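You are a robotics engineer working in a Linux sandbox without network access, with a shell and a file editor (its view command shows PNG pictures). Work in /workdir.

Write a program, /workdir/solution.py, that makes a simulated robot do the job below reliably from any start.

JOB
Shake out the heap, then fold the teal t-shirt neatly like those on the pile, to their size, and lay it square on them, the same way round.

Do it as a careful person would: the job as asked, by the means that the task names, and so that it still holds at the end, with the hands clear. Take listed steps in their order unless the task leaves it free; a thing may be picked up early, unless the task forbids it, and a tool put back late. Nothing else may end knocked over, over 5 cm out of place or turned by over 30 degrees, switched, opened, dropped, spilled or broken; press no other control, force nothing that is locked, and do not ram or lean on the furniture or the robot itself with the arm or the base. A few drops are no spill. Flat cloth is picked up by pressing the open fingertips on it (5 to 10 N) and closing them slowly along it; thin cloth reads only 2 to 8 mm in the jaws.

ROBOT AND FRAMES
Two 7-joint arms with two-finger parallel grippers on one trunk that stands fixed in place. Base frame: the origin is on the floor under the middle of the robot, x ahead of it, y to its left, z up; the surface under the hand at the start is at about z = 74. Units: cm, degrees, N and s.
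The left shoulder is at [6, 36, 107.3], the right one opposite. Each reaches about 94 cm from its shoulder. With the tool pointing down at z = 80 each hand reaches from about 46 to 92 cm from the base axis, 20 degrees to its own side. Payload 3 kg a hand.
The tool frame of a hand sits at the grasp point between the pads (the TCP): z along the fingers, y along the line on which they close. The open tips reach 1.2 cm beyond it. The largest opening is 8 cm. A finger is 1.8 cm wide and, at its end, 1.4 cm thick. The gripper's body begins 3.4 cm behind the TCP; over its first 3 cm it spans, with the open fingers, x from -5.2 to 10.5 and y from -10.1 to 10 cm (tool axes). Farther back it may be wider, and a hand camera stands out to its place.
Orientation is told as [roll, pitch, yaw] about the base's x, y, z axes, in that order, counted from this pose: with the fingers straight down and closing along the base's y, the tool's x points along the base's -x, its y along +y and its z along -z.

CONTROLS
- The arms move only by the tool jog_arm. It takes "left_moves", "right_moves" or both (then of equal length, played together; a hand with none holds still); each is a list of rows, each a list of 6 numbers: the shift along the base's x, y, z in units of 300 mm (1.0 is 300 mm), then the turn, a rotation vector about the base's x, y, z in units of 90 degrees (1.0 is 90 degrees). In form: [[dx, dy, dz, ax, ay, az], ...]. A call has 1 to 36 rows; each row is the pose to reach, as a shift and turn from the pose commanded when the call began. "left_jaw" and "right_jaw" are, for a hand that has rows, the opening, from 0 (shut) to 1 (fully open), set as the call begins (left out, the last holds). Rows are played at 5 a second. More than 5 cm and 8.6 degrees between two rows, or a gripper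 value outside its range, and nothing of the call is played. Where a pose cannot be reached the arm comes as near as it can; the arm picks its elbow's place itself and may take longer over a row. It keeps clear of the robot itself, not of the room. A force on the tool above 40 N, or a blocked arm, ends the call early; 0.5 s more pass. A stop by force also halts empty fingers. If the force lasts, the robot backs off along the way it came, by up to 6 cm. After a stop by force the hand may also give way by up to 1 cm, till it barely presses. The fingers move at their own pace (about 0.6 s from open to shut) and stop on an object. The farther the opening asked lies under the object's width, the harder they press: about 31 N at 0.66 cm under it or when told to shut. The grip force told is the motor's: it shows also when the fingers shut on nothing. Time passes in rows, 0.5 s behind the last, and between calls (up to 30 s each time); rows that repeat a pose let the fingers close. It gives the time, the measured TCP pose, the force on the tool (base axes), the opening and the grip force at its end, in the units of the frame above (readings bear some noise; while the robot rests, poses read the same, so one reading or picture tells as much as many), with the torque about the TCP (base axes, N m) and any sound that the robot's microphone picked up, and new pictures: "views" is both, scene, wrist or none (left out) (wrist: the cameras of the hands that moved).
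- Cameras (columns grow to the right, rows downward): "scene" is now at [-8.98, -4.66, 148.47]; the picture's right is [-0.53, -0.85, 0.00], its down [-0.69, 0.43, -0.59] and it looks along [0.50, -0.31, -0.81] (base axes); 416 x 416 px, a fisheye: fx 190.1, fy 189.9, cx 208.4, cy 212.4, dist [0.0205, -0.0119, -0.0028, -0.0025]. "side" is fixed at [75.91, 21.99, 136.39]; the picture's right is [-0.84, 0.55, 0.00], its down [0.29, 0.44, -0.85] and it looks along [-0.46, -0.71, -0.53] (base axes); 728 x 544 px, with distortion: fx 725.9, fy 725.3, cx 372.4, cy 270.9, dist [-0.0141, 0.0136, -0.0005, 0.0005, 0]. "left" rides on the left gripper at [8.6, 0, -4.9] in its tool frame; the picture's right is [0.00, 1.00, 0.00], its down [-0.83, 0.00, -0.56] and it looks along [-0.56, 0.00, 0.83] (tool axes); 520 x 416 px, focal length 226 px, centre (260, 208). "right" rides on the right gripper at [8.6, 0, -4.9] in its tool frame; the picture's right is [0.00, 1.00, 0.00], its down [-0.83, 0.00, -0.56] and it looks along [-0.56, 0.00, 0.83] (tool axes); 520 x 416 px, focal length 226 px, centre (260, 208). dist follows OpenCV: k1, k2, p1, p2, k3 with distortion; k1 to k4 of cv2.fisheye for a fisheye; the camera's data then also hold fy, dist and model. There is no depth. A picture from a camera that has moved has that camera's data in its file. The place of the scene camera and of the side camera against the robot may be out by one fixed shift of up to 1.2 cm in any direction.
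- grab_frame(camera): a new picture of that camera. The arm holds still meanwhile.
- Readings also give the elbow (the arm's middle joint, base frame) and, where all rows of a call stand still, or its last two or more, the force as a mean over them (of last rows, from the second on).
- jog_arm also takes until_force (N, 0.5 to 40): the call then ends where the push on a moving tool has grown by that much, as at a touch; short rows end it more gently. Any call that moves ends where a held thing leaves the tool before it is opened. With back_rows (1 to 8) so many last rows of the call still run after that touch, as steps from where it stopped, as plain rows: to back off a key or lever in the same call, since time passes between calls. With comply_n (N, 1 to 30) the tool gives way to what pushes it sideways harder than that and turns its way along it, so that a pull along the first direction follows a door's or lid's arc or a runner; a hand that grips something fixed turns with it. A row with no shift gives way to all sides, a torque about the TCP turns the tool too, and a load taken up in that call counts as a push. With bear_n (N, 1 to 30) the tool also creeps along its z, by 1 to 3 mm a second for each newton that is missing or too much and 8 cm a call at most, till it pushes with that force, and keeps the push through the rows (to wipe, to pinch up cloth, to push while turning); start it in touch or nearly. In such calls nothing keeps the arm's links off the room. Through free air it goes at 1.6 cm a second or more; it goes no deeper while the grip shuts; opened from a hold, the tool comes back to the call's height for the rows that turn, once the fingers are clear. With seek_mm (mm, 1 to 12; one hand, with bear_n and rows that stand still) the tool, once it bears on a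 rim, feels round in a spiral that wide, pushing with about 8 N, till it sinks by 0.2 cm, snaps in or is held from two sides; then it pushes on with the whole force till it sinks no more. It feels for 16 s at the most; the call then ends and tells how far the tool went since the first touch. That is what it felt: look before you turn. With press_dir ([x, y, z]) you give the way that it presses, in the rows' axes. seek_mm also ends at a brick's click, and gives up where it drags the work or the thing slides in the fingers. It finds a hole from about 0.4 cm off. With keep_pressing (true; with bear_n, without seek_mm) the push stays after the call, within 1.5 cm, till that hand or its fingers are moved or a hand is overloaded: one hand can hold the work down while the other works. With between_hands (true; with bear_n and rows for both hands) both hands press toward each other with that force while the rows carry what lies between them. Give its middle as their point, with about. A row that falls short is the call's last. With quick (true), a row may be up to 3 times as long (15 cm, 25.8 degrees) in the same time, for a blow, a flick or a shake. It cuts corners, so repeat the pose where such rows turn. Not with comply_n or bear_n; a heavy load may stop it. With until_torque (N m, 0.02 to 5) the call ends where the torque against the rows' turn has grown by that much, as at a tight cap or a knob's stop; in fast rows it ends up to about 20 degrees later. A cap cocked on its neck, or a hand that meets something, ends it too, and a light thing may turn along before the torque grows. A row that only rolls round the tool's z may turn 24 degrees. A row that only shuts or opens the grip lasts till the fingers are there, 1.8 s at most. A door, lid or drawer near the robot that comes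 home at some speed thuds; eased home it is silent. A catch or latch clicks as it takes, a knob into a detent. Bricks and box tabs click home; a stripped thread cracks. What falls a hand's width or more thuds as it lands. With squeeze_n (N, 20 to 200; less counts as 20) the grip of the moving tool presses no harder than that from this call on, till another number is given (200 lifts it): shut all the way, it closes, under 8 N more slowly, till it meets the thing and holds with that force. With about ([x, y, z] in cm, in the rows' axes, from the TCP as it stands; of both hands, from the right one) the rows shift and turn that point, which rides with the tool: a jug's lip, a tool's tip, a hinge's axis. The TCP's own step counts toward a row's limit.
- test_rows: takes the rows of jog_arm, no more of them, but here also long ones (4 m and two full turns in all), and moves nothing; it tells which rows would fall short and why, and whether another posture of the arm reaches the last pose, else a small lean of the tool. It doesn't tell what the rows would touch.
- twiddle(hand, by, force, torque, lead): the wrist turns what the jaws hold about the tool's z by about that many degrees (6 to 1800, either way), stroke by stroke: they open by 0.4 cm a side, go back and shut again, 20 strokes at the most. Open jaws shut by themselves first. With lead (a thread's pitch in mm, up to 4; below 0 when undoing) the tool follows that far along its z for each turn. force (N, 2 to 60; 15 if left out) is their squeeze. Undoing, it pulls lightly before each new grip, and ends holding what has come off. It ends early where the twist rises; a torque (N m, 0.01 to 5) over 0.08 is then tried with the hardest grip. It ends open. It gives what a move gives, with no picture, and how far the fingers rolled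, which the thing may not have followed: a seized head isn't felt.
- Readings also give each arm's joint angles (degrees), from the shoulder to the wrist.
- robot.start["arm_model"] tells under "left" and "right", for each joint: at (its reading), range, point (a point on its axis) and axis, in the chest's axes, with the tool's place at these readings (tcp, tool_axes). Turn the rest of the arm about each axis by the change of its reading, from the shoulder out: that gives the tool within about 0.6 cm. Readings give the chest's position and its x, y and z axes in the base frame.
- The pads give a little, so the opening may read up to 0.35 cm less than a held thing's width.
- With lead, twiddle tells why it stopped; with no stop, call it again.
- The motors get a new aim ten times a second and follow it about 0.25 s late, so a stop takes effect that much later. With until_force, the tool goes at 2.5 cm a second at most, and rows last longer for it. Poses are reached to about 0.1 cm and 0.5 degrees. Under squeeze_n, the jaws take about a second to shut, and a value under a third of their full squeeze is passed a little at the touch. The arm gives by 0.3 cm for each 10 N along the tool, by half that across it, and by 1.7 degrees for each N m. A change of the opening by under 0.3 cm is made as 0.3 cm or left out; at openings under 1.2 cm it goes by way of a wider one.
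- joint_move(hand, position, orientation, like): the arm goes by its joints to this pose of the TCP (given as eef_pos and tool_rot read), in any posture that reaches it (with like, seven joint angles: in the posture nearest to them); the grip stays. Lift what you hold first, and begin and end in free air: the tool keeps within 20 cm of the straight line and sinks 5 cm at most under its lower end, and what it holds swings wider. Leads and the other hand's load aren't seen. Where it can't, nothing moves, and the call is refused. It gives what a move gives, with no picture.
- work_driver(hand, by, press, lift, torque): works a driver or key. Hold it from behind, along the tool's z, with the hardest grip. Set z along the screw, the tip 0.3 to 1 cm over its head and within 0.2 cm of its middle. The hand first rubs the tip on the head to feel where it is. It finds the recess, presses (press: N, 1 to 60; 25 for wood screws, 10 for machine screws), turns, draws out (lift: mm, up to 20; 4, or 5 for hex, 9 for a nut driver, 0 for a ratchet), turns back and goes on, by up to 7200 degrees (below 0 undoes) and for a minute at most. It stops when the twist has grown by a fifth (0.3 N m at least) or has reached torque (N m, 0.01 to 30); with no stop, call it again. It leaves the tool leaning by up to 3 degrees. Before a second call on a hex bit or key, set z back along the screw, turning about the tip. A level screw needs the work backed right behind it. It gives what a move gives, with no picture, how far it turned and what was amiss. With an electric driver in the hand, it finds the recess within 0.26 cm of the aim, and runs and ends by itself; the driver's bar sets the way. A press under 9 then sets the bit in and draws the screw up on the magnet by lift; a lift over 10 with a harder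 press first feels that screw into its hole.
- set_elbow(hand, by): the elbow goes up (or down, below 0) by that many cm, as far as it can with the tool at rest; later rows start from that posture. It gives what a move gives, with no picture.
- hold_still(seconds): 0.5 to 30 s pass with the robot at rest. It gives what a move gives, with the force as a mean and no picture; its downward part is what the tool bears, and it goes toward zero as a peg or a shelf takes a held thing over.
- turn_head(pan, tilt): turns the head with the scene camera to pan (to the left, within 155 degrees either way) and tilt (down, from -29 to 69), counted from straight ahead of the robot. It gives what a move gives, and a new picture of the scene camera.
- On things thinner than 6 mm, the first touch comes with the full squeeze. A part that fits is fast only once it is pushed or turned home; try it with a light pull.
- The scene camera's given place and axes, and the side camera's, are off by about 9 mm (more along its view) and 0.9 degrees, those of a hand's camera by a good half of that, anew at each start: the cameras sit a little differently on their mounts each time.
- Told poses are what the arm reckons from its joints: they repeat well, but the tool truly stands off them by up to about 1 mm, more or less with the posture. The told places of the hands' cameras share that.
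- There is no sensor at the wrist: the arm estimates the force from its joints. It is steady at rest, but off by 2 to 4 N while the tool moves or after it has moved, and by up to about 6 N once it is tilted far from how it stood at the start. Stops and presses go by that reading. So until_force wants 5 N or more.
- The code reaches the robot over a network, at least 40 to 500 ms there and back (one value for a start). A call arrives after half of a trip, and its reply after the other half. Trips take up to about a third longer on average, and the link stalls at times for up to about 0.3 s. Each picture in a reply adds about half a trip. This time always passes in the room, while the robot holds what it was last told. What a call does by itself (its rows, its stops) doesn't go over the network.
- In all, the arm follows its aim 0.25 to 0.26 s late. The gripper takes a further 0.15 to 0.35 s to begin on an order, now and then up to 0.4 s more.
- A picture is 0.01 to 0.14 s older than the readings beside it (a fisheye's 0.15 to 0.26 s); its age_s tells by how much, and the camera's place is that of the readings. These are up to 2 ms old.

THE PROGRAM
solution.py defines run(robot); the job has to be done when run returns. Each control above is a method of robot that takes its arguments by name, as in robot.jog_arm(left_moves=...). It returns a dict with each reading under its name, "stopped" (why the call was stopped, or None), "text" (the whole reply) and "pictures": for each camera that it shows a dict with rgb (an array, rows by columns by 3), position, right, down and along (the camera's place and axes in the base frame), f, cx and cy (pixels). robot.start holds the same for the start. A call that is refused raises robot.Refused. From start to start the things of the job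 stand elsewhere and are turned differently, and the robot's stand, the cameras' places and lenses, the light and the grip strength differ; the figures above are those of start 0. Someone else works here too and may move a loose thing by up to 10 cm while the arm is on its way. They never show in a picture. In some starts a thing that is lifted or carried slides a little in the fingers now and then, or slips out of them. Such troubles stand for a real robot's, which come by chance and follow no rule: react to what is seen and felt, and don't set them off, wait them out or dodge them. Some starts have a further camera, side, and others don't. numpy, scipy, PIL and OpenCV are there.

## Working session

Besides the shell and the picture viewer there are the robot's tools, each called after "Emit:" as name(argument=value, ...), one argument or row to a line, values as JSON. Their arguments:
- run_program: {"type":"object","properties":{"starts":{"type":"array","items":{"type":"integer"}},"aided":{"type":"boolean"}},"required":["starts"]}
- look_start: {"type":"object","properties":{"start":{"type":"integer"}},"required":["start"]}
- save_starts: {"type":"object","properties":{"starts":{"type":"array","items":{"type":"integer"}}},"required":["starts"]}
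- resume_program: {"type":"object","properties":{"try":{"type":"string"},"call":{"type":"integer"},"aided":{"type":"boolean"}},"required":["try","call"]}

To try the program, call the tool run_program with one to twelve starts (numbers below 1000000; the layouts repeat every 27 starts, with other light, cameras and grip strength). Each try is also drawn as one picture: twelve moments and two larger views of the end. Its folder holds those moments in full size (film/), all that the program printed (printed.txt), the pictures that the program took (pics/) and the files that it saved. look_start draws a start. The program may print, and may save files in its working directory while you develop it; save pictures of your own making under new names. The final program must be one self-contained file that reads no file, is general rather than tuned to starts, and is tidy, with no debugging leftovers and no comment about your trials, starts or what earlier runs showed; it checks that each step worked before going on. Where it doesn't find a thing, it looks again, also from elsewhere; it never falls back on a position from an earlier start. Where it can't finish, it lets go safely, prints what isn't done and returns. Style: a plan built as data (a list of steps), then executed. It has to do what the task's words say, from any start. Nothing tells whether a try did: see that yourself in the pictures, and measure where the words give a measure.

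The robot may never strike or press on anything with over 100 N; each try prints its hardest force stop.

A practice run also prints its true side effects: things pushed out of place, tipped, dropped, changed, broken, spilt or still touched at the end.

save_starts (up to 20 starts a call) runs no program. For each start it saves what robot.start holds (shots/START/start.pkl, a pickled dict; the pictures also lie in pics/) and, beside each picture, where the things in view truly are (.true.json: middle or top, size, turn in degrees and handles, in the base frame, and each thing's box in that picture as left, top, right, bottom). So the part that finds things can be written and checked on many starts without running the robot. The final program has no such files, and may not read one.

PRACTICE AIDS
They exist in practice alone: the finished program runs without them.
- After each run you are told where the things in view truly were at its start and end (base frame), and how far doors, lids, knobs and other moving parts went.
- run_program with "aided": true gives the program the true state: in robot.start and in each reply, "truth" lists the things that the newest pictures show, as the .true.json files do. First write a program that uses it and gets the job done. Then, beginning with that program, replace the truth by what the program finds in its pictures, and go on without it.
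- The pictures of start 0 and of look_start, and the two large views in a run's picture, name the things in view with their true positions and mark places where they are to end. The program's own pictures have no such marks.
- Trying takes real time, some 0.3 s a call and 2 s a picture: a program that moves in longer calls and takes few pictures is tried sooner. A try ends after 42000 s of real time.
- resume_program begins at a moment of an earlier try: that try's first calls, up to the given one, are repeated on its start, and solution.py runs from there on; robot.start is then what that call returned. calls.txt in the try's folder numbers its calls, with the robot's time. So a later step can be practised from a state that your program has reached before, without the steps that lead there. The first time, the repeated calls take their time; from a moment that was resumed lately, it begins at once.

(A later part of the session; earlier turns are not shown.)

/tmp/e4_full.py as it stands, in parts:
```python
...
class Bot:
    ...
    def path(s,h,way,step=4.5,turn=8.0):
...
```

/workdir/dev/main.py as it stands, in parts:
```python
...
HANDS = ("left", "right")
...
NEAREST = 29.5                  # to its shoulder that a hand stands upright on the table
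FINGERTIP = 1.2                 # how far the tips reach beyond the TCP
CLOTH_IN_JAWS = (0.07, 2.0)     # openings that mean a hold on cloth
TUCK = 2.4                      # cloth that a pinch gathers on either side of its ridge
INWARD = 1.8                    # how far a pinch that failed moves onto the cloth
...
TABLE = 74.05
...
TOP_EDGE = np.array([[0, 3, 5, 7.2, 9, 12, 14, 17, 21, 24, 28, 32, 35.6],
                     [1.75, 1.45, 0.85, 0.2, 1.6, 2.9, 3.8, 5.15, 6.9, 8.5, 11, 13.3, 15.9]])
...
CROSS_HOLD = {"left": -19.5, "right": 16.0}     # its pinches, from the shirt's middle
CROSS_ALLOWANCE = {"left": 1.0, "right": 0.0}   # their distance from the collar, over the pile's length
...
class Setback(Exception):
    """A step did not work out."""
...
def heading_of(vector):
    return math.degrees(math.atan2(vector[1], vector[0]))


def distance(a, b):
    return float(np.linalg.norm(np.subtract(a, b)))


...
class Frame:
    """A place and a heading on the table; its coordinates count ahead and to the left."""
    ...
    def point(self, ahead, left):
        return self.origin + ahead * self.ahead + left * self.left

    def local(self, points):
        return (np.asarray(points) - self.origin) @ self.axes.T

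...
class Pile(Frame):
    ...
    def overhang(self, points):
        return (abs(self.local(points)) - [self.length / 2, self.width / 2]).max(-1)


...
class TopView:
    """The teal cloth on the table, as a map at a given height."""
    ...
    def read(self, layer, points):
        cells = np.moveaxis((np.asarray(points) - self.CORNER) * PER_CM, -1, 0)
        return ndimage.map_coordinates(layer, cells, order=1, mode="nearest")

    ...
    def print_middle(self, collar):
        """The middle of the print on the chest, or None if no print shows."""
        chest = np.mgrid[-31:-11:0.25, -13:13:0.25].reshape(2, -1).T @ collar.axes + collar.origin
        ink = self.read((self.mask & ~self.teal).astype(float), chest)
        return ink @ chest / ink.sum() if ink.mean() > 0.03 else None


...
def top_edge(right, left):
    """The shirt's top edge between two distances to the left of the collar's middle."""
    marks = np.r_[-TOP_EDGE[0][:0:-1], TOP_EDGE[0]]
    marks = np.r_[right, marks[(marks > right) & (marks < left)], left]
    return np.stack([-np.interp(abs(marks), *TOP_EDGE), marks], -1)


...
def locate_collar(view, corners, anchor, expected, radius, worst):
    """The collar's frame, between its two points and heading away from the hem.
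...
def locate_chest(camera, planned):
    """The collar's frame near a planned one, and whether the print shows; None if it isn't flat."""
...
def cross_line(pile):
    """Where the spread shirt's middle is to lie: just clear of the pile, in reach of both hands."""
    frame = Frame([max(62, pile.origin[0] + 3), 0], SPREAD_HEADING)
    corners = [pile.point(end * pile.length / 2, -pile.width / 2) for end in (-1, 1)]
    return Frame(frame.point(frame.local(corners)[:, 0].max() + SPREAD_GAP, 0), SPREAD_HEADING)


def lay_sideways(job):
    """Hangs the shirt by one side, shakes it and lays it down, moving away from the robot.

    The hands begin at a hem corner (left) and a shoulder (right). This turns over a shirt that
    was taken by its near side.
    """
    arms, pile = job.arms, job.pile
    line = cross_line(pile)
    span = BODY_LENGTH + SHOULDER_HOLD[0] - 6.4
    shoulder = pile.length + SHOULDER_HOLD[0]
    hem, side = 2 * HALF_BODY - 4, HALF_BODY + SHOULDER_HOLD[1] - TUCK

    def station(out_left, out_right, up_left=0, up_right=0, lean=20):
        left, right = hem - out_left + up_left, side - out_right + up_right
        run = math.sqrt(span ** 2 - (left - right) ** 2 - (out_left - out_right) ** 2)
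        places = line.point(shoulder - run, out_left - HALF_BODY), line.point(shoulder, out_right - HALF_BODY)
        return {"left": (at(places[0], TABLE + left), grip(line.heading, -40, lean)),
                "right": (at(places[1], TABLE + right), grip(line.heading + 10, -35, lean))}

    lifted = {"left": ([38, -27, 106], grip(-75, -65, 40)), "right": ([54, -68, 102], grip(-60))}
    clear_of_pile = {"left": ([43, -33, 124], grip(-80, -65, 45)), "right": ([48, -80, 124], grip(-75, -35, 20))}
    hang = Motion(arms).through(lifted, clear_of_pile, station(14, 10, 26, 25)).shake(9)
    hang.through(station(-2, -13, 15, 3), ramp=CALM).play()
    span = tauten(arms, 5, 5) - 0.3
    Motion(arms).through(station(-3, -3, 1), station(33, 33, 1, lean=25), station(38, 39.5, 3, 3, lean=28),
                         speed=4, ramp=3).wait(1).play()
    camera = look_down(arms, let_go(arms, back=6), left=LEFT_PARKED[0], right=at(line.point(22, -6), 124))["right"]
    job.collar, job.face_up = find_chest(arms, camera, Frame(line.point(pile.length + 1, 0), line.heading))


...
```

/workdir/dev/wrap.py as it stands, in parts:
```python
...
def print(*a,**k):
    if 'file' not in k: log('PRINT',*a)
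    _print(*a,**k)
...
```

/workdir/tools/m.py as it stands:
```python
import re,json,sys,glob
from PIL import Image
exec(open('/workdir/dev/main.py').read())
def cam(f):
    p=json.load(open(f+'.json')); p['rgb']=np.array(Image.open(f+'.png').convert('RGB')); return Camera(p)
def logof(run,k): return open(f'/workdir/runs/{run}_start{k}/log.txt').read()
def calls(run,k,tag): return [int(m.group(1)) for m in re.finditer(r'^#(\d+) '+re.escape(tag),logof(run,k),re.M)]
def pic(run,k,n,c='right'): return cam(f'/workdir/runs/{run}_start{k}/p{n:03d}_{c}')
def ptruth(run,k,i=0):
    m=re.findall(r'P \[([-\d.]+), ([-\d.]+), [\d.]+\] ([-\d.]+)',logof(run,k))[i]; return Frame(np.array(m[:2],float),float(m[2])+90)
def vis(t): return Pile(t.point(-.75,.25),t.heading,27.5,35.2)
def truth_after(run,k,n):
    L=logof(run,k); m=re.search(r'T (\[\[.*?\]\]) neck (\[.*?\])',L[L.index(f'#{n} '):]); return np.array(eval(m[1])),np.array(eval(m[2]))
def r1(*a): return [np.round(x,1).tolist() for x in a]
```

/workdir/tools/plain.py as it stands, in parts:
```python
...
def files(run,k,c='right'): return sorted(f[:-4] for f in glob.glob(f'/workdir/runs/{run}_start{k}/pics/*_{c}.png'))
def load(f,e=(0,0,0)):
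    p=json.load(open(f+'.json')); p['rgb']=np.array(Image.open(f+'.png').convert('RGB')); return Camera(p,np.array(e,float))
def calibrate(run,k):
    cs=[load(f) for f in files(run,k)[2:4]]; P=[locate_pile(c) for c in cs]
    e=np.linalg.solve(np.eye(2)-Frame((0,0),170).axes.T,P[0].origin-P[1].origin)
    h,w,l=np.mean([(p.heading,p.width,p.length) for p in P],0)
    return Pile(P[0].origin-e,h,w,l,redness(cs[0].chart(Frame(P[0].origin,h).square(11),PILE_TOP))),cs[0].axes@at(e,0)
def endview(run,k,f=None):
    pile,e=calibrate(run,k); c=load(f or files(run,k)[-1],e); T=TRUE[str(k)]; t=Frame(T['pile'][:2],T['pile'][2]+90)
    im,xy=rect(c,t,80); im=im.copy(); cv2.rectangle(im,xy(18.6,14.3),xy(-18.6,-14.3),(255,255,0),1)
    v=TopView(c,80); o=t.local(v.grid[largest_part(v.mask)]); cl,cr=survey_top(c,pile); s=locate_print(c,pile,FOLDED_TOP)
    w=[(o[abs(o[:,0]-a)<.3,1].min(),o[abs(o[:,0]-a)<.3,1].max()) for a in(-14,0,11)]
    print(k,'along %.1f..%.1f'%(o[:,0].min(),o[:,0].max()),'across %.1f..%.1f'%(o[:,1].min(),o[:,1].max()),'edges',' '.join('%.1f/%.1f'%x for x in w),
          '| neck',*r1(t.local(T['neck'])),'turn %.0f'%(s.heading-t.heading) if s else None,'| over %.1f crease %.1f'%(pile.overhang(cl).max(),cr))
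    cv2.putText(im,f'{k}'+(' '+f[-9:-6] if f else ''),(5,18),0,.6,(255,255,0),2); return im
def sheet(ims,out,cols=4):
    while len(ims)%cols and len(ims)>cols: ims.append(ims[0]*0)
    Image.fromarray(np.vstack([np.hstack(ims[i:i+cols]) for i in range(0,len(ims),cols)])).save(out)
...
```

```bash
cd /workdir && sed -n 780,1110p solution.py
```

```text
    clear_of_pile = {"left": ([43, -33, 124], grip(-80, -65, 45)), "right": ([48, -80, 124], grip(-75, -35, 20))}
    hang = Motion(arms).through(lifted, clear_of_pile, station(14, 10, 26, 25)).shake(9)
    hang.through(station(-2, -13, 15, 3), ramp=CALM).play()
    span = tauten(arms, 5, 5) - 0.3
    Motion(arms).through(station(-3, -3, 1), station(33, 33, 1, lean=25), station(38, 39.5, 3, 3, lean=28),
                         speed=4, ramp=3).wait(1).play()
    camera = look_down(arms, let_go(arms, back=6), left=LEFT_PARKED[0], right=at(line.point(22, -6), 124))["right"]
    job.collar, job.face_up = find_chest(arms, camera, Frame(line.point(pile.length + 1, 0), line.heading))


def side_station(place, height, heading, span, leans):
    """Both hands on a side fold, given by its middle and the heading of the collar."""
    return {hand: (at(place - SIDE[hand] * span / 2 * along(heading), height),
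                   tilted(grip(heading), heading + 90, lean)) for hand, lean in zip(HANDS, leans)}


def hover(job, span, rest=0):
    """The side fold high over the pile's right edge, with `rest` degrees still to turn."""
    pile = job.pile
    place = pile.point(job.hold, pile.width / 2 + OVERSHOOT - 25)
    return side_station(place, 129, pile.heading - rest, span, np.multiply((-30, 25), 1 - rest / 70))


# ---------------------------------------------------------------- the steps

class Job:
    """What is known so far."""

    def __init__(self, robot):
        self.arms = Arms(robot)
        self.pile = self.first_pile = self.collar = self.fold = self.hold = None
        self.missed_tips = 0
        self.near_pile = self.face_up = False


def find_pile(job):
    arms = job.arms
    cameras = look_down(arms, Motion(arms).rise(4), left=[46, -3, 120], right=[52, -52, 124])
    job.pile = search(arms, "left", [[44, 8, 130], [54, -12, 124]], locate_pile, cameras["left"])
    job.pile = job.pile or locate_pile(cameras["right"])
    if job.pile is None:
        raise Setback("the pile is nowhere to be seen")


def measure_pile(job):
    """Views the pile with the right hand turned two ways, which also shows the cameras' errors."""
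    arms, rough, overview = job.arms, job.pile, job.arms.cameras["left"]
    Motion(arms, "left").to(left=LEFT_PARKED).play(jaw=1)
    cameras, yaw = [], 170
    for turn in (0, yaw):
        pose = at(rough.origin + 3 * along(turn), 120), aim(turn, -LOOK_TILT)
        Motion(arms, "right").to(right=pose).wait(1).play(jaw=1, views="wrist")
        cameras.append(arms.cameras["right"])
    Motion(arms, "right").to(right=([54, -40, 122], aim(yaw / 2, -LOOK_TILT))).play()
    piles = [locate_pile(camera) for camera in cameras]
    if None in piles or distance(piles[0].origin, piles[1].origin) > 4.5:
        raise Setback("the two views of the pile do not agree")
    error = np.linalg.solve(np.eye(2) - Frame((0, 0), yaw).axes.T, piles[0].origin - piles[1].origin)
    arms.camera_errors["right"] = cameras[0].axes @ at(error, 0)
    heading, width, length = np.mean([(pile.heading, pile.width, pile.length) for pile in piles], axis=0)
    motif = redness(cameras[0].chart(Frame(piles[0].origin, heading).square(11), PILE_TOP))
    job.pile = job.first_pile = Pile(piles[0].origin - error, heading, width, length, motif)
    seen = locate_print(overview, job.pile, PILE_TOP)
    if seen and distance(seen.origin, job.pile.origin) < 2.5:
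        arms.camera_errors["left"] = overview.axes @ at(seen.origin - job.pile.origin, 0)


def hang_up(job):
    """Gets the shirt hanging from the right hand alone, whichever hand holds it now."""
    arms = job.arms
    if not arms.holds("right"):
        if arms.holds("left"):
            put_down(arms)
        pick_up(job)
    elif arms.holds("left"):
        let_go(arms, "left", back=8).to(left=LEFT_PARKED).play(jaw=1)
    start = arms.position("right")
    way = [(start + [0, 0, 12], None)] if start[2] < 100 else []
    way += [hang_pose(height) for height in (112, 145) if height > start[2]] + [hang_pose(166)]
    aside = [LEFT_PARKED] * (len(way) - 1) + [([54, 4, 110], grip(-60))]
    Motion(arms).to(right=way, left=aside).wait(1).play(views="wrist")
    job.pile = relocate_pile(arms.cameras["left"], job.pile)


def catch_corner(job):
    """The left hand takes the lowest tip, which is a corner of the shirt."""
    arms, misses = job.arms, 0
    for _ in range(7):
        cameras = []
        for azimuth in (-138, -110):
            Motion(arms, "left").to(left=watch_pose(azimuth)).wait(1).play(jaw=1, views="wrist")
            cameras.append(arms.cameras["left"])
        if not arms.holds("right"):
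            raise Setback("the shirt slipped out of the fingers")
        tip, height = locate_lowest_tip(*cameras), arms.position("right")[2]
        excess = 18 if tip is None else tip[2] - CATCH_HEIGHT
        if excess > 7 and height > 128:
            Motion(arms, "right").to(ramp=CALM, right=hang_pose(max(height - excess, 126))).play()
        elif tip is not None:
            azimuth = np.clip(heading_of(tip - cameras[1].position), -130, -105)
            above, beyond = CATCHES[misses % len(CATCHES)]
            goal, forward = tip + [0, 0, above], at(along(azimuth), 0)
            reach = Motion(arms, "left").to(ramp=2, left=(goal - 12 * forward, aim(azimuth, 85)))
            reach.to(speed=4.5, ramp=2, left=(goal + beyond * forward, None)).play()
            Motion(arms, "left").wait(1).play(jaw=0)
            if arms.holds("left"):
                return
            misses += 1
            let_go(arms, "left", back=13).play(jaw=1)
    raise Setback("the left hand did not catch the lowest corner")


def shake_out(job):
    """Stretches the shirt between the hands, shakes it and lays it down towards the robot."""
    arms = job.arms
    span = arms.span() - 0.5
    start = (arms.position("left") + arms.position("right")) / 2
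    middle = -18 - span / 2
    azimuth = heading_of(arms.pose("left")[1][:, 2])

    def swung(share):
        centre = start + (np.array([50, middle + 4, 130]) - start) * share
        half = (span / 2 - math.sin(math.pi * share)) * np.r_[0, -along(90 - 90 * share)[0], along(90 - 90 * share)[1]]
        return {"left": (centre - half, aim(azimuth + (-80 - azimuth) * share ** 2, 85 - 40 * share)),
                "right": (centre + half, aim(80 - 80 * share, 80 - 35 * share))}

    def level(x, height):
        return {"left": ([x, middle + span / 2, height], aim(-65, 40)),
                "right": ([x, middle - span / 2, height], aim(-20, 40))}

    Motion(arms).through(*map(swung, np.linspace(0.2, 1, 5))).shake(10).through(level(66, 126), ramp=CALM).play()
    Motion(arms).through(level(36, 92), speed=4.7, ramp=4).play()
    camera = look_down(arms, let_go(arms, "right", back=8), right=[48, -66, 122])["right"]
    if arms.twisted("right"):
        regroup(arms)
    arms.clear_elbow()
    if span < 62:
        raise Setback("the shirt was not held by two opposite corners")
    job.collar = search(arms, "right", [[54, -58, 126]], lambda picture: locate_shoulder(picture, job.pile), camera)
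    if job.collar is None:
        raise Setback("no shoulder lies flat")


def spread(job):
    """Takes the shirt by the bared shoulder as well, and lays it out flat."""
    shoulder = at(job.collar.point(*SHOULDER_HOLD), TABLE), grip(job.collar.heading + 12)
    pinch(job.arms, {"right": shoulder}, job.collar.point(-30, 10))
    job.near_pile = True
    lay_sideways(job)


def turn_face_up(job):
    """Turns the spread shirt over by its near side, unless its print already shows."""
    arms, collar = job.arms, job.collar
    if job.face_up:
        return
    hem = collar.point(7.8 - BODY_LENGTH, 4 - HALF_BODY)
    shoulder = collar.point(SHOULDER_HOLD[0], -SHOULDER_HOLD[1])
    poses = {"left": (at(hem, TABLE), grip(collar.heading)), "right": (at(shoulder, TABLE), grip(collar.heading - 12))}
    regroup(arms)
    pinch(arms, poses, collar.point(-BODY_LENGTH / 2, 0), unsure=5.5)
    lay_sideways(job)
    if not job.face_up:
        raise Setback("the print does not show")
    regroup(arms)


def fold_across(job):
    """Lifts the shirt across its middle till the hem hangs free, and lays it back over the hem."""
    arms, collar, pile = job.arms, job.collar, job.pile
    places = {hand: collar.point(-pile.length - CROSS_ALLOWANCE[hand], CROSS_HOLD[hand]) for hand in HANDS}
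    strain = {"left": np.clip(distance(places["left"], SHOULDER["left"][:2]) - 76, 0, 7), "right": 0}
    pinch(arms, {hand: (at(places[hand], TABLE + 0.3),
                        aim(collar.heading + 90 - 4 * strain[hand], 12 + 1.6 * strain[hand])) for hand in HANDS})
    line = cross_line(pile)
    line = Frame(line.point(-CROSS_SHIFT, line.local(collar.point(-pile.length, 0))[1]), line.heading)

    def station(ahead, height, leans, apart):
        return {hand: (at(line.point(ahead, CROSS_HOLD[hand] - SIDE[hand] * apart), height),
                       tilted(aim(line.heading + 90, 12), line.heading, lean)) for hand, lean in zip(HANDS, leans)}

    drop = BODY_LENGTH - pile.length - TUCK - 1
    Motion(arms).through(station(drop + 1, TABLE + drop + 4.5, (40, -25), 0.7), speed=5, ramp=3).wait(3).play()
    Motion(arms).through(station(drop - 2, TABLE + drop - 1, (35, -25), 0.7),
                         station(-CROSS_DRAG, PILE_TOP + 3.5, (10, -10), 0.3), speed=3.5, ramp=3).wait(1).play()
    fold = line.point(-CROSS_DRAG - 1.5, 0)
    planned = Frame(fold + (pile.length - 1.5) * line.ahead, line.heading)
    retreat = let_go(arms, back=5).rise(6)
    camera = look_down(arms, retreat, left=[36, 14, 110], right=at(planned.point(-12, 3), 120))["right"]
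    collar, face_up = find_chest(arms, camera, planned)
    if not face_up or distance(collar.origin, planned.origin) > 6:
        raise Setback("the chest did not stay flat")
    job.collar, job.fold = Frame(collar.origin, heading_of(collar.origin - fold)), fold


def lift_by_side(job):
    """Pinches the shirt along its near fold line and hangs it over the pile, that side doubled back."""
    arms, pile, collar = job.arms, job.pile, job.collar
    half, length = pile.width / 2 + SIDE_ALLOWANCE, distance(collar.origin, job.fold)
    holds = {"left": at(collar.point(SIDE_HOLD["left"] - length, -half), PILE_TOP + 0.4),
             "right": at(collar.point(-SIDE_HOLD["right"], -half), TABLE + 0.3)}
    pinch(arms, {hand: (holds[hand], grip(collar.heading)) for hand in HANDS},
          enough=lambda hand: hand == "left" or arms.readings["right_opening"] > ALL_LAYERS)
    span = arms.span() + STRETCH
    start = (arms.position("left") + arms.position("right"))[:2] / 2
    job.hold = collar.local(start)[0] + length / 2 + 0.3
    lift = Motion(arms).through(side_station(start + [9, 2], 100, collar.heading, span, (0, 0)),
                                side_station(start + [8, 10], 127, collar.heading + 25, span, (0, 10)), speed=8)
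    lift.shake(7).through(*(hover(job, span, rest) for rest in (40, 20, 0)), speed=7, ramp=CALM)
    lift.wait(2).play(views="wrist")
    job.pile = relocate_pile(arms.cameras["left"], pile)
    if job.pile is not pile:
        Motion(arms).through(hover(job, span), speed=3, ramp=CALM).wait(2).play()


def lay_on_pile(job):
    """Lays the far side down first, moving to the left, and brings the chest back over it."""
    arms, pile, span = job.arms, job.pile, job.arms.span()
    half, chest = pile.width / 2, pile.width - TUCK

    def station(left, up, leans, slack=0):
        return side_station(pile.point(job.hold, left), PILE_TOP + up, pile.heading, span - slack, leans)

    Motion(arms).through(station(half + OVERSHOOT, chest + 0.5, (-10, 25)), speed=3.5, ramp=CALM).play()
    arc = [station(half - chest / 2, 0.72 * chest, (-10, 25)), station(3 - half, 6.6, (20, 40)),
           station(2.2 - half, 3.2, (20, 40), STRETCH)]
    Motion(arms).through(*arc, speed=3.5, ramp=3).wait(1).play()


def release(job):
    look_down(job.arms, let_go(job.arms, back=5).rise(8), left=[32, 24, 112], right=at(job.pile.origin + [2, -2], 110))


def smooth(job):
    """Pats the folded edges flat, from one shoulder round to the other."""
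    arms, pile = job.arms, job.pile
    marks = np.linspace(pile.length / 2 - 8, 3.5 - pile.length / 2, 4)
    side = [(ahead, pile.width / 2 - PAT_INSET) for ahead in marks]
    spots = [(ahead, -left) for ahead, left in side] + [(marks[-1], 0)] + side[::-1]
    pats = Motion(arms, "right").to(right=(at(pile.point(*spots[0]), PILE_TOP + 12), grip(pile.heading + 90)))
    stroke = 7 - PAT_HEIGHT - FINGERTIP
    for spot in spots:
        pats.to(speed=4.5, ramp=1, right=(at(pile.point(*spot), PILE_TOP + 7), None))
        pats.rise(-stroke, speed=2.2, ramp=1.5).wait(1).play(jaw=0.45)
        pats = Motion(arms, "right").rise(stroke, speed=4.5, ramp=1)
    pats.play()


def inspect(job):
    """Checks that the shirt lies on the pile face up, square, within its edges and smooth."""
    arms, pile = job.arms, job.pile
    shirt = search(arms, "right", [at(pile.origin + [2, -2], 118), at(pile.origin + [6, -6], 124)],
                   lambda camera: locate_print(camera, pile, FOLDED_TOP))
    if shirt is None:
        raise Setback("the chest does not show on top, the same way round as on the pile")
    if abs(pile.local(shirt.origin)[1]) > MOST_ASKEW[0] or abs(shirt.heading - pile.heading) > MOST_ASKEW[1]:
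        raise Setback("the shirt lies askew")
    cloth, creases = survey_top(arms.cameras["right"], pile)
    overhang = np.minimum(pile.overhang(cloth), job.first_pile.overhang(cloth)).max()
    if overhang > MOST_OVERHANG:
        raise Setback(f"the shirt overhangs the pile by {overhang:.1f} cm")
    if creases > MOST_CREASED:
        raise Setback("the shirt is creased")


# ---------------------------------------------------------------- the plan

Step = namedtuple("Step", "words action fallback")

PLAN = [
    Step("find the pile", find_pile, fallback=find_pile),
    Step("measure the pile", measure_pile, fallback=find_pile),
    Step("hang the shirt from the right hand", hang_up, fallback=hang_up),
    Step("catch its lowest corner", catch_corner, fallback=hang_up),
    Step("shake it out", shake_out, fallback=hang_up),
    Step("spread it flat", spread, fallback=hang_up),
    Step("turn it face up", turn_face_up, fallback=hang_up),
    Step("fold its hem under", fold_across, fallback=hang_up),
    Step("lift it by one side", lift_by_side, fallback=hang_up),
    Step("lay it on the pile with its sides folded under", lay_on_pile, fallback=hang_up),
    Step("let go of it", release, fallback=release),
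    Step("pat it smooth", smooth, fallback=inspect),
    Step("check that it lies neatly", inspect, fallback=hang_up),
]


def give_up(job):
    """Lowers whatever is held onto the table, lets go and lifts the hands clear."""
    arms = job.arms
    holding = [hand for hand in HANDS if arms.holds(hand)]
    low = {"left": ([44, -22, 88], aim(-70, 40)), "right": ([50, -62, 88], grip(0))}
    motions = [lambda: Motion(arms, *holding).through(low, speed=6).play()] if holding else []
    for hand in HANDS:
        if hand in holding or arms.position(hand)[2] < 100:
            motions.append(lambda hand=hand: let_go(arms, hand, back=6).rise(12).play(jaw=1))
    for motion in motions:
        try:
            motion()
        except (Setback, arms.robot.Refused) as trouble:
            print(f"While letting go: {trouble}")


def run(robot):
    job, began = Job(robot), time.time()
    actions = [step.action for step in PLAN]
    index = setbacks = 0
    troubled = False
    while index < len(PLAN):
        step = PLAN[index]
        try:
            if troubled:
                troubled = False
                regroup(job.arms)
            step.action(job)
            index += 1
        except (Setback, robot.Refused) as trouble:
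            print(f"Trying to {step.words}: {trouble}.")
            setbacks += 1
            finish = (time.time() - began) * (1 + ONE_GO / max(job.arms.readings["t"], ONE_GO))
            if setbacks > MAX_SETBACKS or finish > MAX_SECONDS:
                give_up(job)
                print("Not done: " + "; ".join(left.words for left in PLAN[index:]) + ".")
                return
            index, troubled = actions.index(step.fallback), True
    print("The shirt lies folded on the pile.")
```

```bash
cd /workdir && ls runs/036_start1007 && cat runs/036_start1007/printed.txt && sed -n 140,166p runs/036_start1007/calls.txt | cut -c1-420
```

```text
calls.txt
film
film.png
pics
printed.txt
solution.py
Trying to check that it lies neatly: the shirt is creased.
Trying to shake it out: no shoulder lies flat.
Trying to check that it lies neatly: the shirt is creased.
Trying to shake it out: no shoulder lies flat.
Trying to fold its hem under: the arm was stopped (stopped in row 12 (left hand): the force on the tool passed its limit at 82 N (the readings are from after the stop); the commanded pose is now the measured one).
Trying to shake it out: no shoulder lies flat.
The shirt lies folded on the pile.
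140 444.4 s jog_arm
141 448.2 s jog_arm
142 450.8 s jog_arm
143 452.7 s jog_arm
144 455.0 s jog_arm
145 458.4 s jog_arm
146 463.4 s jog_arm
147 466.8 s jog_arm
148 470.6 s jog_arm
149 473.5 s jog_arm
150 475.8 s jog_arm
151 479.1 s jog_arm
152 485.3 s jog_arm
153 488.2 s jog_arm
154 493.4 s jog_arm
155 497.4 s jog_arm
156 500.6 s jog_arm
157 502.5 s jog_arm
158 505.4 s joint_move
159 507.3 s jog_arm
160 509.6 s joint_move
161 511.3 s jog_arm
162 514.0 s jog_arm
163 517.4 s jog_arm
164 519.7 s jog_arm
165 522.8 s jog_arm
166 526.5 s jog_arm
```

```bash
cd /workdir && ls tools dev && cat tools/plain.py && cat tools/true_ends.json | head -40 && ls runs/036_start1007/pics | tail -130 | grep png | tr '\n' ' '
```

```text
dev:
base.py
bot2.py
bot3.py
bot4.py
e1.py
e2.py
e3.py
e4.py
e5.py
e6.py
flat.py
ghost.py
ghost2.py
k1.py
k2.py
keys.py
kin.py
main.py
main_027.py
main_030.py
main_031.py
main_032.py
main_033.py
main_034.py
main_036.py
main_sides_first.py
r1.py
tips.py
v1.py
v2.py
v3.py
v4.py
wrap.py

tools:
dur.py
fake.py
fake2.py
fin.py
j.sh
jl.py
k.py
keys.py
ld.py
m.py
maps.py
mid.py
mont.py
plain.py
prof.py
story.py
t.py
t_col.py
t_insp.py
t_red.py
t_reg.py
t_reloc.py
t_sh.py
tops.py
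true_ends.json
v.py
# helpers for plain (unaided) runs: the program's own pictures, measured in the true pile frame
exec(open('/workdir/tools/fin.py').read().split("if __name__")[0])
import os
TRUE=json.load(open('/workdir/tools/true_ends.json'))
def files(run,k,c='right'): return sorted(f[:-4] for f in glob.glob(f'/workdir/runs/{run}_start{k}/pics/*_{c}.png'))
def load(f,e=(0,0,0)):
    p=json.load(open(f+'.json')); p['rgb']=np.array(Image.open(f+'.png').convert('RGB')); return Camera(p,np.array(e,float))
def calibrate(run,k):
    cs=[load(f) for f in files(run,k)[2:4]]; P=[locate_pile(c) for c in cs]
    e=np.linalg.solve(np.eye(2)-Frame((0,0),170).axes.T,P[0].origin-P[1].origin)
    h,w,l=np.mean([(p.heading,p.width,p.length) for p in P],0)
    return Pile(P[0].origin-e,h,w,l,redness(cs[0].chart(Frame(P[0].origin,h).square(11),PILE_TOP))),cs[0].axes@at(e,0)
def endview(run,k,f=None):
    pile,e=calibrate(run,k); c=load(f or files(run,k)[-1],e); T=TRUE[str(k)]; t=Frame(T['pile'][:2],T['pile'][2]+90)
    im,xy=rect(c,t,80); im=im.copy(); cv2.rectangle(im,xy(18.6,14.3),xy(-18.6,-14.3),(255,255,0),1)
    v=TopView(c,80); o=t.local(v.grid[largest_part(v.mask)]); cl,cr=survey_top(c,pile); s=locate_print(c,pile,FOLDED_TOP)
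    w=[(o[abs(o[:,0]-a)<.3,1].min(),o[abs(o[:,0]-a)<.3,1].max()) for a in(-14,0,11)]
    print(k,'along %.1f..%.1f'%(o[:,0].min(),o[:,0].max()),'across %.1f..%.1f'%(o[:,1].min(),o[:,1].max()),'edges',' '.join('%.1f/%.1f'%x for x in w),
          '| neck',*r1(t.local(T['neck'])),'turn %.0f'%(s.heading-t.heading) if s else None,'| over %.1f crease %.1f'%(pile.overhang(cl).max(),cr))
    cv2.putText(im,f'{k}'+(' '+f[-9:-6] if f else ''),(5,18),0,.6,(255,255,0),2); return im
def sheet(ims,out,cols=4):
    while len(ims)%cols and len(ims)>cols: ims.append(ims[0]*0)
    Image.fromarray(np.vstack([np.hstack(ims[i:i+cols]) for i in range(0,len(ims),cols)])).save(out)
if __name__=='__main__':
    sheet([endview(sys.argv[1],int(k)) for k in sys.argv[3:]],sys.argv[2])
{"1000": {"pile": [43.2, -10.6, -89], "neck": [60.5, -10.9]}, "1001": {"pile": [47.5, -12.5, -89], "neck": [64.0, -12.3]}, "1002": {"pile": [55.6, -7.0, -96], "neck": [71.0, -7.3]}, "1003": {"pile": [48.2, -10.5, -100], "neck": [64.3, -12.9]}, "1004": {"pile": [49.0, -7.7, -88], "neck": [66.0, -6.8]}, "1005": {"pile": [52.7, -7.2, -90], "neck": [69.1, -7.8]}, "1006": {"pile": [55.7, -12.6, -82], "neck": [72.2, -10.5]}, "1007": {"pile": [54.4, -9.0, -87], "neck": [69.7, -7.9]}, "1008": {"pile": [45.5, -12.9, -89], "neck": [62.3, -12.7]}, "1009": {"pile": [56.3, -9.8, -93], "neck": [72.2, -10.0]}, "1010": {"pile": [47.9, -11.8, -94], "neck": [64.1, -13.1]}, "1011": {"pile": [52.9, -11.3, -87], "neck": [68.2, -10.0]}}056_right.png 070_right.png 073_right.png 075_right.png 076_right.png 082_left.png 082_right.png 084_left.png 085_left.png 091_right.png 092_right.png 097_right.png 103_left.png 103_right.png 104_left.png 106_left.png 112_right.png 121_left.png 121_right.png 128_left.png 128_right.png 133_left.png 133_right.png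 137_left.png 137_right.png 149_right.png 153_right.png 154_right.png 155_right.png 161_left.png 161_right.png 162_left.png 163_left.png 169_right.png 170_right.png 174_right.png 180_left.png 180_right.png 181_left.png 182_left.png 188_right.png 196_left.png 196_right.png 202_right.png 208_left.png 208_right.png 209_left.png 210_left.png 216_right.png 217_right.png 221_right.png 227_left.png 227_right.png 228_left.png 229_left.png 234_right.png 242_left.png 242_right.png 249_left.png 249_right.png 253_left.png 253_right.png 257_left.png 257_right.png 268_right.png 
```

```bash
cd /workdir && cat > /tmp/a1.py <<'EOF'
import sys
sys.argv=['x']
exec(open('/workdir/tools/plain.py').read().split("if __name__=='__main__'")[0])
import itertools
for k in range(1000,1012):
    pile,e=calibrate('036',k)
    line=cross_line(pile)
    planned=Frame(line.point(pile.length+1,0),line.heading)
    fs=files('036',k)
    # spread pictures: right camera near line.point(22,-6),124 with left pic too
    for f in fs:
        p=json.load(open(f+'.json'))
        pos=np.array(p['position'])
        if abs(pos[2]-131)<4 and os.path.exists(f.replace('_right','_left')+'.png'):
            c=load(f,e)
            tcp=pos[:2]+[6.5,0]
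            if distance(tcp,line.point(22,-6))<3:
                view=TopView(c,TABLE+0.6)
                col=locate_collar(view, top_edge(-14, 11), (-TOP_EDGE[1][0], 0), planned, radius=14, worst=0.5)
                mid=view.print_middle(col)
                r=locate_chest(c,planned)
                collar=r[0]
                pl={h:collar.point(-pile.length-CROSS_ALLOWANCE[h],CROSS_HOLD[h]) for h in HANDS}
                print(k,f[-9:-6],'pile',r1(pile.origin),round(pile.heading,1),'collar in planned',r1(planned.local(col.origin)),'fit head %.1f print head %.1f'%(col.heading,heading_of(col.origin-mid)),
                      'pinch',{h:(r1(pl[h]),round(float(pile.overhang(pl[h])),1)) for h in HANDS})
EOF
python /tmp/a1.py
```

```text
1000 038 pile [[43.1, -10.5]] 0.6 collar in planned [[-0.4, 0.7]] fit head -86.8 print head -91.7 pinch {'left': ([[38.0, -33.7]], 9.4), 'right': ([[73.5, -35.7]], 12.3)}
1001 036 pile [[47.3, -12.7]] 0.3 collar in planned [[-1.6, -0.3]] fit head -87.1 print head -93.5 pinch {'left': ([[38.1, -34.1]], 7.1), 'right': ([[73.5, -37.3]], 10.4)}Traceback (most recent call last):
  File "/tmp/a1.py", line 20, in <module>
    mid=view.print_middle(col)
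  File "<string>", line 257, in print_middle
AttributeError: 'NoneType' object has no attribute 'axes'
```

```bash
cd /workdir && sed -i 's/                mid=view.print_middle(col)/                if col is None: continue\n                mid=view.print_middle(col)\n                if mid is None or not locate_chest(c,planned): continue/' /tmp/a1.py && python /tmp/a1.py
```

```text
1000 038 pile [[43.1, -10.5]] 0.6 collar in planned [[-0.4, 0.7]] fit head -86.8 print head -91.7 pinch {'left': ([[38.0, -33.7]], 9.4), 'right': ([[73.5, -35.7]], 12.3)}
1001 036 pile [[47.3, -12.7]] 0.3 collar in planned [[-1.6, -0.3]] fit head -87.1 print head -93.5 pinch {'left': ([[38.1, -34.1]], 7.1), 'right': ([[73.5, -37.3]], 10.4)}
1002 036 pile [[55.4, -7.0]] -5.1 collar in planned [[-1.2, -0.1]] fit head -87.5 print head -94.0 pinch {'left': ([[39.4, -26.0]], 6.5), 'right': ([[74.8, -29.4]], 6.8)}
1003 037 pile [[48.1, -10.4]] -10.9 collar in planned [[-0.6, 0.1]] fit head -87.8 print head -92.8 pinch {'left': ([[38.2, -32.7]], 9.9), 'right': ([[73.7, -35.4]], 11.8)}
1004 036 pile [[48.8, -7.5]] 1.5 collar in planned [[-1.7, 0.8]] fit head -90.3 print head -93.4 pinch {'left': ([[39.8, -28.3]], 7.1), 'right': ([[75.2, -31.5]], 11.2)}
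1005 037 pile [[52.5, -7.4]] 1.4 collar in planned [[-2.0, -0.0]] fit head -86.6 print head -94.4 pinch {'left': ([[39.6, -27.7]], 6.1), 'right': ([[74.9, -31.4]], 10.7)}
1006 037 pile [[55.6, -12.5]] 7.3 collar in planned [[-0.8, -0.0]] fit head -87.5 print head -92.9 pinch {'left': ([[37.9, -35.4]], 6.8), 'right': ([[73.4, -38.2]], 14.0)}
1007 036 pile [[53.8, -9.4]] 5.4 collar in planned [[-1.8, -0.3]] fit head -86.6 print head -92.9 pinch {'left': ([[38.0, -31.4]], 6.4), 'right': ([[73.4, -34.2]], 12.5)}
1007 121 pile [[53.8, -9.4]] 5.4 collar in planned [[-2.2, 0.1]] fit head -87.1 print head -92.8 pinch {'left': ([[38.4, -31.1]], 6.1), 'right': ([[73.8, -33.8]], 12.1)}
1007 196 pile [[53.8, -9.4]] 5.4 collar in planned [[-5.0, 3.1]] fit head -80.2 print head -84.4 pinch {'left': ([[39.7, -29.5]], 4.7), 'right': ([[75.2, -30.5]], 9.0)}
1007 242 pile [[53.8, -9.4]] 5.4 collar in planned [[-2.7, 1.0]] fit head -85.4 print head -88.7 pinch {'left': ([[37.5, -31.6]], 6.6), 'right': ([[73.0, -32.6]], 10.9)}
1008 036 pile [[45.3, -12.8]] 0.0 collar in planned [[-0.7, -0.3]] fit head -88.6 print head -95.5 pinch {'left': ([[39.4, -34.4]], 7.5), 'right': ([[74.7, -38.8]], 12.0)}
1009 036 pile [[56.2, -10.1]] -2.0 collar in planned [[-1.5, 0.1]] fit head -88.9 print head -94.4 pinch {'left': ([[39.5, -29.3]], 6.1), 'right': ([[74.9, -33.0]], 8.6)}
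1010 036 pile [[47.7, -11.6]] -5.2 collar in planned [[-1.9, 1.8]] fit head -85.3 print head -89.7 pinch {'left': ([[38.4, -31.9]], 7.4), 'right': ([[73.9, -32.9]], 10.2)}
1011 036 pile [[52.8, -11.5]] 2.3 collar in planned [[-0.9, 0.1]] fit head -85.9 print head -92.6 pinch {'left': ([[38.1, -33.4]], 7.6), 'right': ([[73.5, -36.0]], 11.6)}
```

```bash
cd /workdir && cat > /tmp/a2.py <<'EOF'
import sys
sys.argv=['x']
exec(open('/workdir/tools/plain.py').read().split("if __name__=='__main__'")[0])
ims=[]
for n in ('056','070','137','149','268'):
    ims.append(endview('036',1007,f'/workdir/runs/036_start1007/pics/{n}_right'))
ims.append(endview('036',1002))
sheet(ims,'/tmp/n23.png',3)
for k in range(1000,1012): endview('036',k)
EOF
python /tmp/a2.py; ls runs/036_start1007/pics | grep png | head -20 | tr '\n' ' '
```

```text
1007 along -21.0..17.3 across -15.5..14.1 edges -15.3/12.8 -14.0/13.5 -14.4/13.9 | neck [15.3, 0.3] turn 4 | over 1.8 crease 7.6
1007 along -20.4..17.5 across -15.7..13.9 edges -15.6/12.8 -14.5/13.5 -14.4/13.7 | neck [15.3, 0.3] turn 4 | over 1.3 crease 5.7
1007 along -18.5..17.0 across -15.7..14.2 edges -15.3/13.5 -14.3/13.5 -14.4/14.0 | neck [15.3, 0.3] turn 4 | over 0.8 crease 9.6
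1007 along -18.5..17.3 across -15.5..14.5 edges -15.3/13.0 -14.3/13.3 -13.9/14.5 | neck [15.3, 0.3] turn 4 | over 0.5 crease 12.1
1007 along -19.9..16.8 across -15.9..14.2 edges -15.3/12.8 -15.3/13.8 -14.9/14.2 | neck [15.3, 0.3] turn 1 | over 1.3 crease 1.6
1002 along -19.5..16.9 across -14.4..13.8 edges -14.1/12.9 -14.1/13.3 -14.2/13.8 | neck [15.3, 1.3] turn 6 | over 1.4 crease 0.6
1000 along -17.2..17.7 across -14.1..13.9 edges -13.2/13.3 -13.7/13.9 -14.1/13.7 | neck [17.3, -0.6] turn -1 | over 0.6 crease 1.7
1001 along -19.6..18.1 across -15.6..14.4 edges -15.3/14.0 -15.3/14.3 -14.9/14.1 | neck [16.5, -0.1] turn 2 | over 1.2 crease 0.0
1002 along -19.5..16.9 across -14.4..13.8 edges -14.1/12.9 -14.1/13.3 -14.2/13.8 | neck [15.3, 1.3] turn 6 | over 1.4 crease 0.6
1003 along -19.0..17.5 across -14.2..13.8 edges -13.6/13.3 -13.7/13.7 -14.1/13.6 | neck [16.3, 0.4] turn 1 | over 1.0 crease 0.4
1004 along -17.6..17.8 across -13.5..14.6 edges -12.3/14.2 -12.6/14.2 -13.5/13.3 | neck [17.0, 0.3] turn -0 | over 0.8 crease 0.2
1005 along -17.2..17.8 across -14.6..13.5 edges -14.1/13.2 -14.3/13.4 -14.6/13.4 | neck [16.4, -0.6] turn 0 | over 0.9 crease 3.3
1006 along -17.4..17.4 across -14.2..13.8 edges -12.8/13.7 -13.3/13.5 -14.1/13.2 | neck [16.6, -0.2] turn -1 | over 0.4 crease 0.4
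1007 along -19.9..16.8 across -15.9..14.2 edges -15.3/12.8 -15.3/13.8 -14.9/14.2 | neck [15.3, 0.3] turn 1 | over 1.3 crease 1.6
1008 along -18.1..18.1 across -15.0..14.6 edges -14.6/14.4 -14.6/14.4 -14.3/13.7 | neck [16.8, -0.1] turn 1 | over 1.2 crease 0.0
1009 along -18.4..17.1 across -14.4..13.4 edges -14.0/12.8 -14.0/13.3 -13.9/13.4 | neck [15.9, 0.6] turn 2 | over 0.4 crease 0.0
1010 along -17.3..17.2 across -14.2..13.7 edges -13.4/13.1 -13.7/13.3 -14.0/12.9 | neck [16.3, -0.2] turn -0 | over 0.3 crease 0.1
1011 along -18.9..16.3 across -14.4..13.6 edges -14.0/13.1 -14.2/13.6 -14.1/13.3 | neck [15.3, 0.5] turn 2 | over 1.2 crease 1.8
000_left.png 000_right.png 000_scene.png 000_side.png 001_left.png 001_right.png 003_right.png 005_right.png 008_right.png 015_left.png 015_right.png 017_left.png 018_left.png 025_right.png 036_left.png 036_right.png 045_left.png 045_right.png 051_left.png 051_right.png 
```

View /tmp/n23.png

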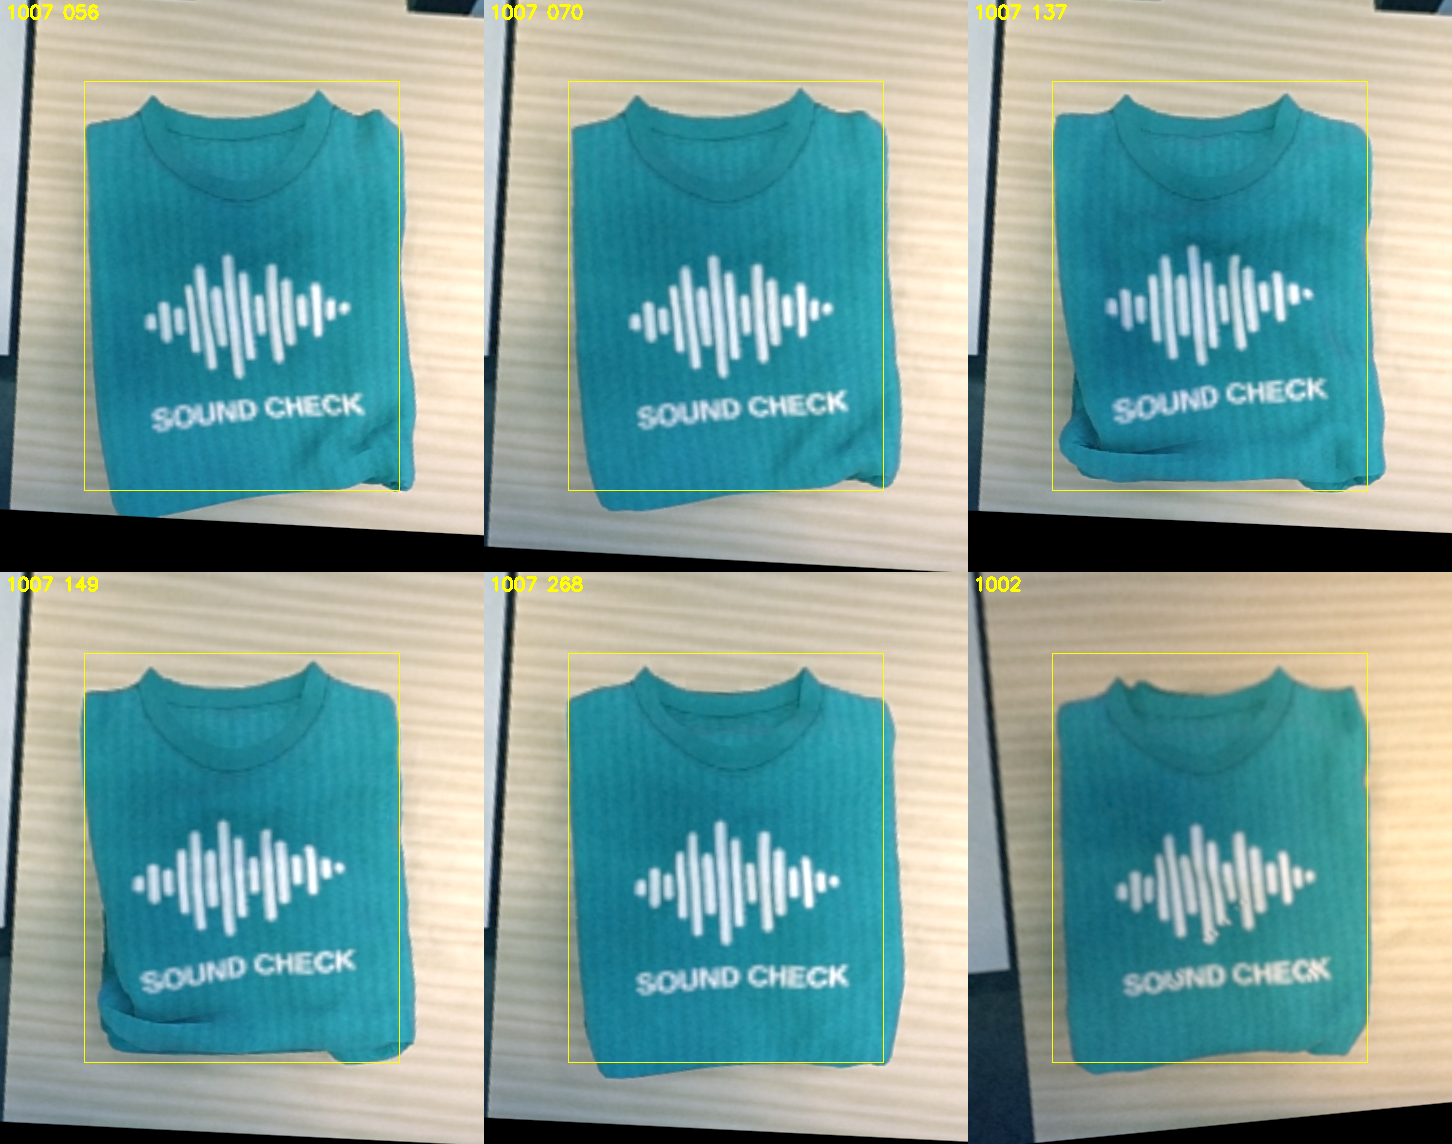

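```bash
cd /workdir && cmp solution.py dev/main_036.py && cmp dev/main.py dev/main_036.py && echo same
```

```text
same
```

```bash
cd /workdir && python - <<'EOF'
s=open('dev/main.py').read()
s=s.replace('''FINGERTIP = 1.2                 # how far the tips reach beyond the TCP
''','''FINGERTIP = 1.2                 # how far the tips reach beyond the TCP
FINGER_ROOM = 6.0               # that the open fingers need on either side of it
''',1)
s=s.replace('''def lay_sideways(job):
''','''def beside_pile(pile, place, away):
    """The place for a pinch, moved a little away if an open finger would come down on the pile."""
    lack = max(FINGER_ROOM - pile.overhang(place), 0)
    if lack > 1:
        raise Setback("the shirt lies too far onto the pile")
    return place + lack * away


def lay_sideways(job):
''',1)
s=s.replace('''    places = {hand: collar.point(-pile.length - CROSS_ALLOWANCE[hand], CROSS_HOLD[hand]) for hand in HANDS}
''','''    places = {hand: collar.point(-pile.length - CROSS_ALLOWANCE[hand], CROSS_HOLD[hand]) for hand in HANDS}
    places = {hand: beside_pile(pile, place, collar.ahead) for hand, place in places.items()}
''',1)
open('dev/main.py','w').write(s)
EOF
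cat mk.sh; ./mk.sh dev/main.py; diff dev/main_036.py solution.py; python -m pyflakes solution.py 2>&1 | head; head -30 tools/fin.py
```

```text
#!/bin/bash
cd /workdir; cat "$@" > solution.py
28a29
> FINGER_ROOM = 6.0               # that the open fingers need on either side of it
759a761,768
> def beside_pile(pile, place, away):
>     """The place for a pinch, moved a little away if an open finger would come down on the pile."""
>     lack = max(FINGER_ROOM - pile.overhang(place), 0)
>     if lack > 1:
>         raise Setback("the shirt lies too far onto the pile")
>     return place + lack * away
> 
> 
950a960
>     places = {hand: beside_pile(pile, place, collar.ahead) for hand, place in places.items()}
python3.13: No module named pyflakes
# usage: fin.py run out k...  : rectified final views in the true pile frame, with measures
exec(open('/workdir/tools/m.py').read())
def camE(run,k,n,c='right'):
    m=re.search(r'> pile Pile.*\) \[(.*?)\]',logof(run,k)); e=np.array(m[1].split(),float) if m and c=='right' else np.zeros(3)
    f=f'/workdir/runs/{run}_start{k}/p{n:03d}_{c}'; p=json.load(open(f+'.json')); p['rgb']=np.array(Image.open(f+'.png').convert('RGB')); return Camera(p,e)
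def rect(c,F,z,S=26,Wd=22,px=11):
    s,l=np.meshgrid(np.arange(S,-S,-1/px),np.arange(Wd,-Wd,-1/px),indexing='ij')
    P=F.origin+s[...,None]*F.ahead+l[...,None]*F.left
    im=c.sample(c.rgb,np.dstack([P,np.full(s.shape,z)])); im=(255*(im/max(np.percentile(im,99),1)).clip(0,1)**.75).astype(np.uint8)
    return im,(lambda s_,l_:(int((Wd-l_)*px),int((S-s_)*px)))
def final(run,k,tag='look_down<lay_on_pile',z=80,n=None):
    n=n or calls(run,k,tag)[-1]; c=camE(run,k,n); t=ptruth(run,k,-1); im,xy=rect(c,t,z); im=im.copy()
    cv2.rectangle(im,xy(18.6,14.3),xy(-18.6,-14.3),(255,255,0),1)
    v=TopView(c,z); m=largest_part(v.mask); o=t.local(v.grid[m])
    w=[(o[abs(o[:,0]-s)<.3,1].min(),o[abs(o[:,0]-s)<.3,1].max()) for s in(-15,-8,0,7,12)]
    cs,neck=truth_after(run,k,n); T=re.search(r'top ([\d.]+) corners (\[.*\])',logof(run,k)[logof(run,k).index(f'#{n} '):])
    print(k,'s %.1f..%.1f'%(o[:,0].min(),o[:,0].max()),'l %.1f..%.1f'%(o[:,1].min(),o[:,1].max()),'edges',' '.join('%.1f/%.1f'%x for x in w),'| neck',*r1(t.local(neck[:2])),'own',*r1(t.local(cs[:,:2])),'top',T[1],'corners',*r1(t.local(np.array(eval(T[2]))[:,:2])))
    cv2.putText(im,f'{k}',(5,18),0,.6,(255,255,0),2); return im
if __name__=='__main__':
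    run,out=sys.argv[1:3]; ims=[]
    for k in sys.argv[3:]:
        try: ims.append(final(run,int(k)))
        except Exception as x: print(k,'x',repr(x))
    while len(ims)%4 and len(ims)>4: ims.append(ims[0]*0)
    Image.fromarray(np.vstack([np.hstack(ims[i:i+4]) for i in range(0,len(ims),4)])).save(out)
```

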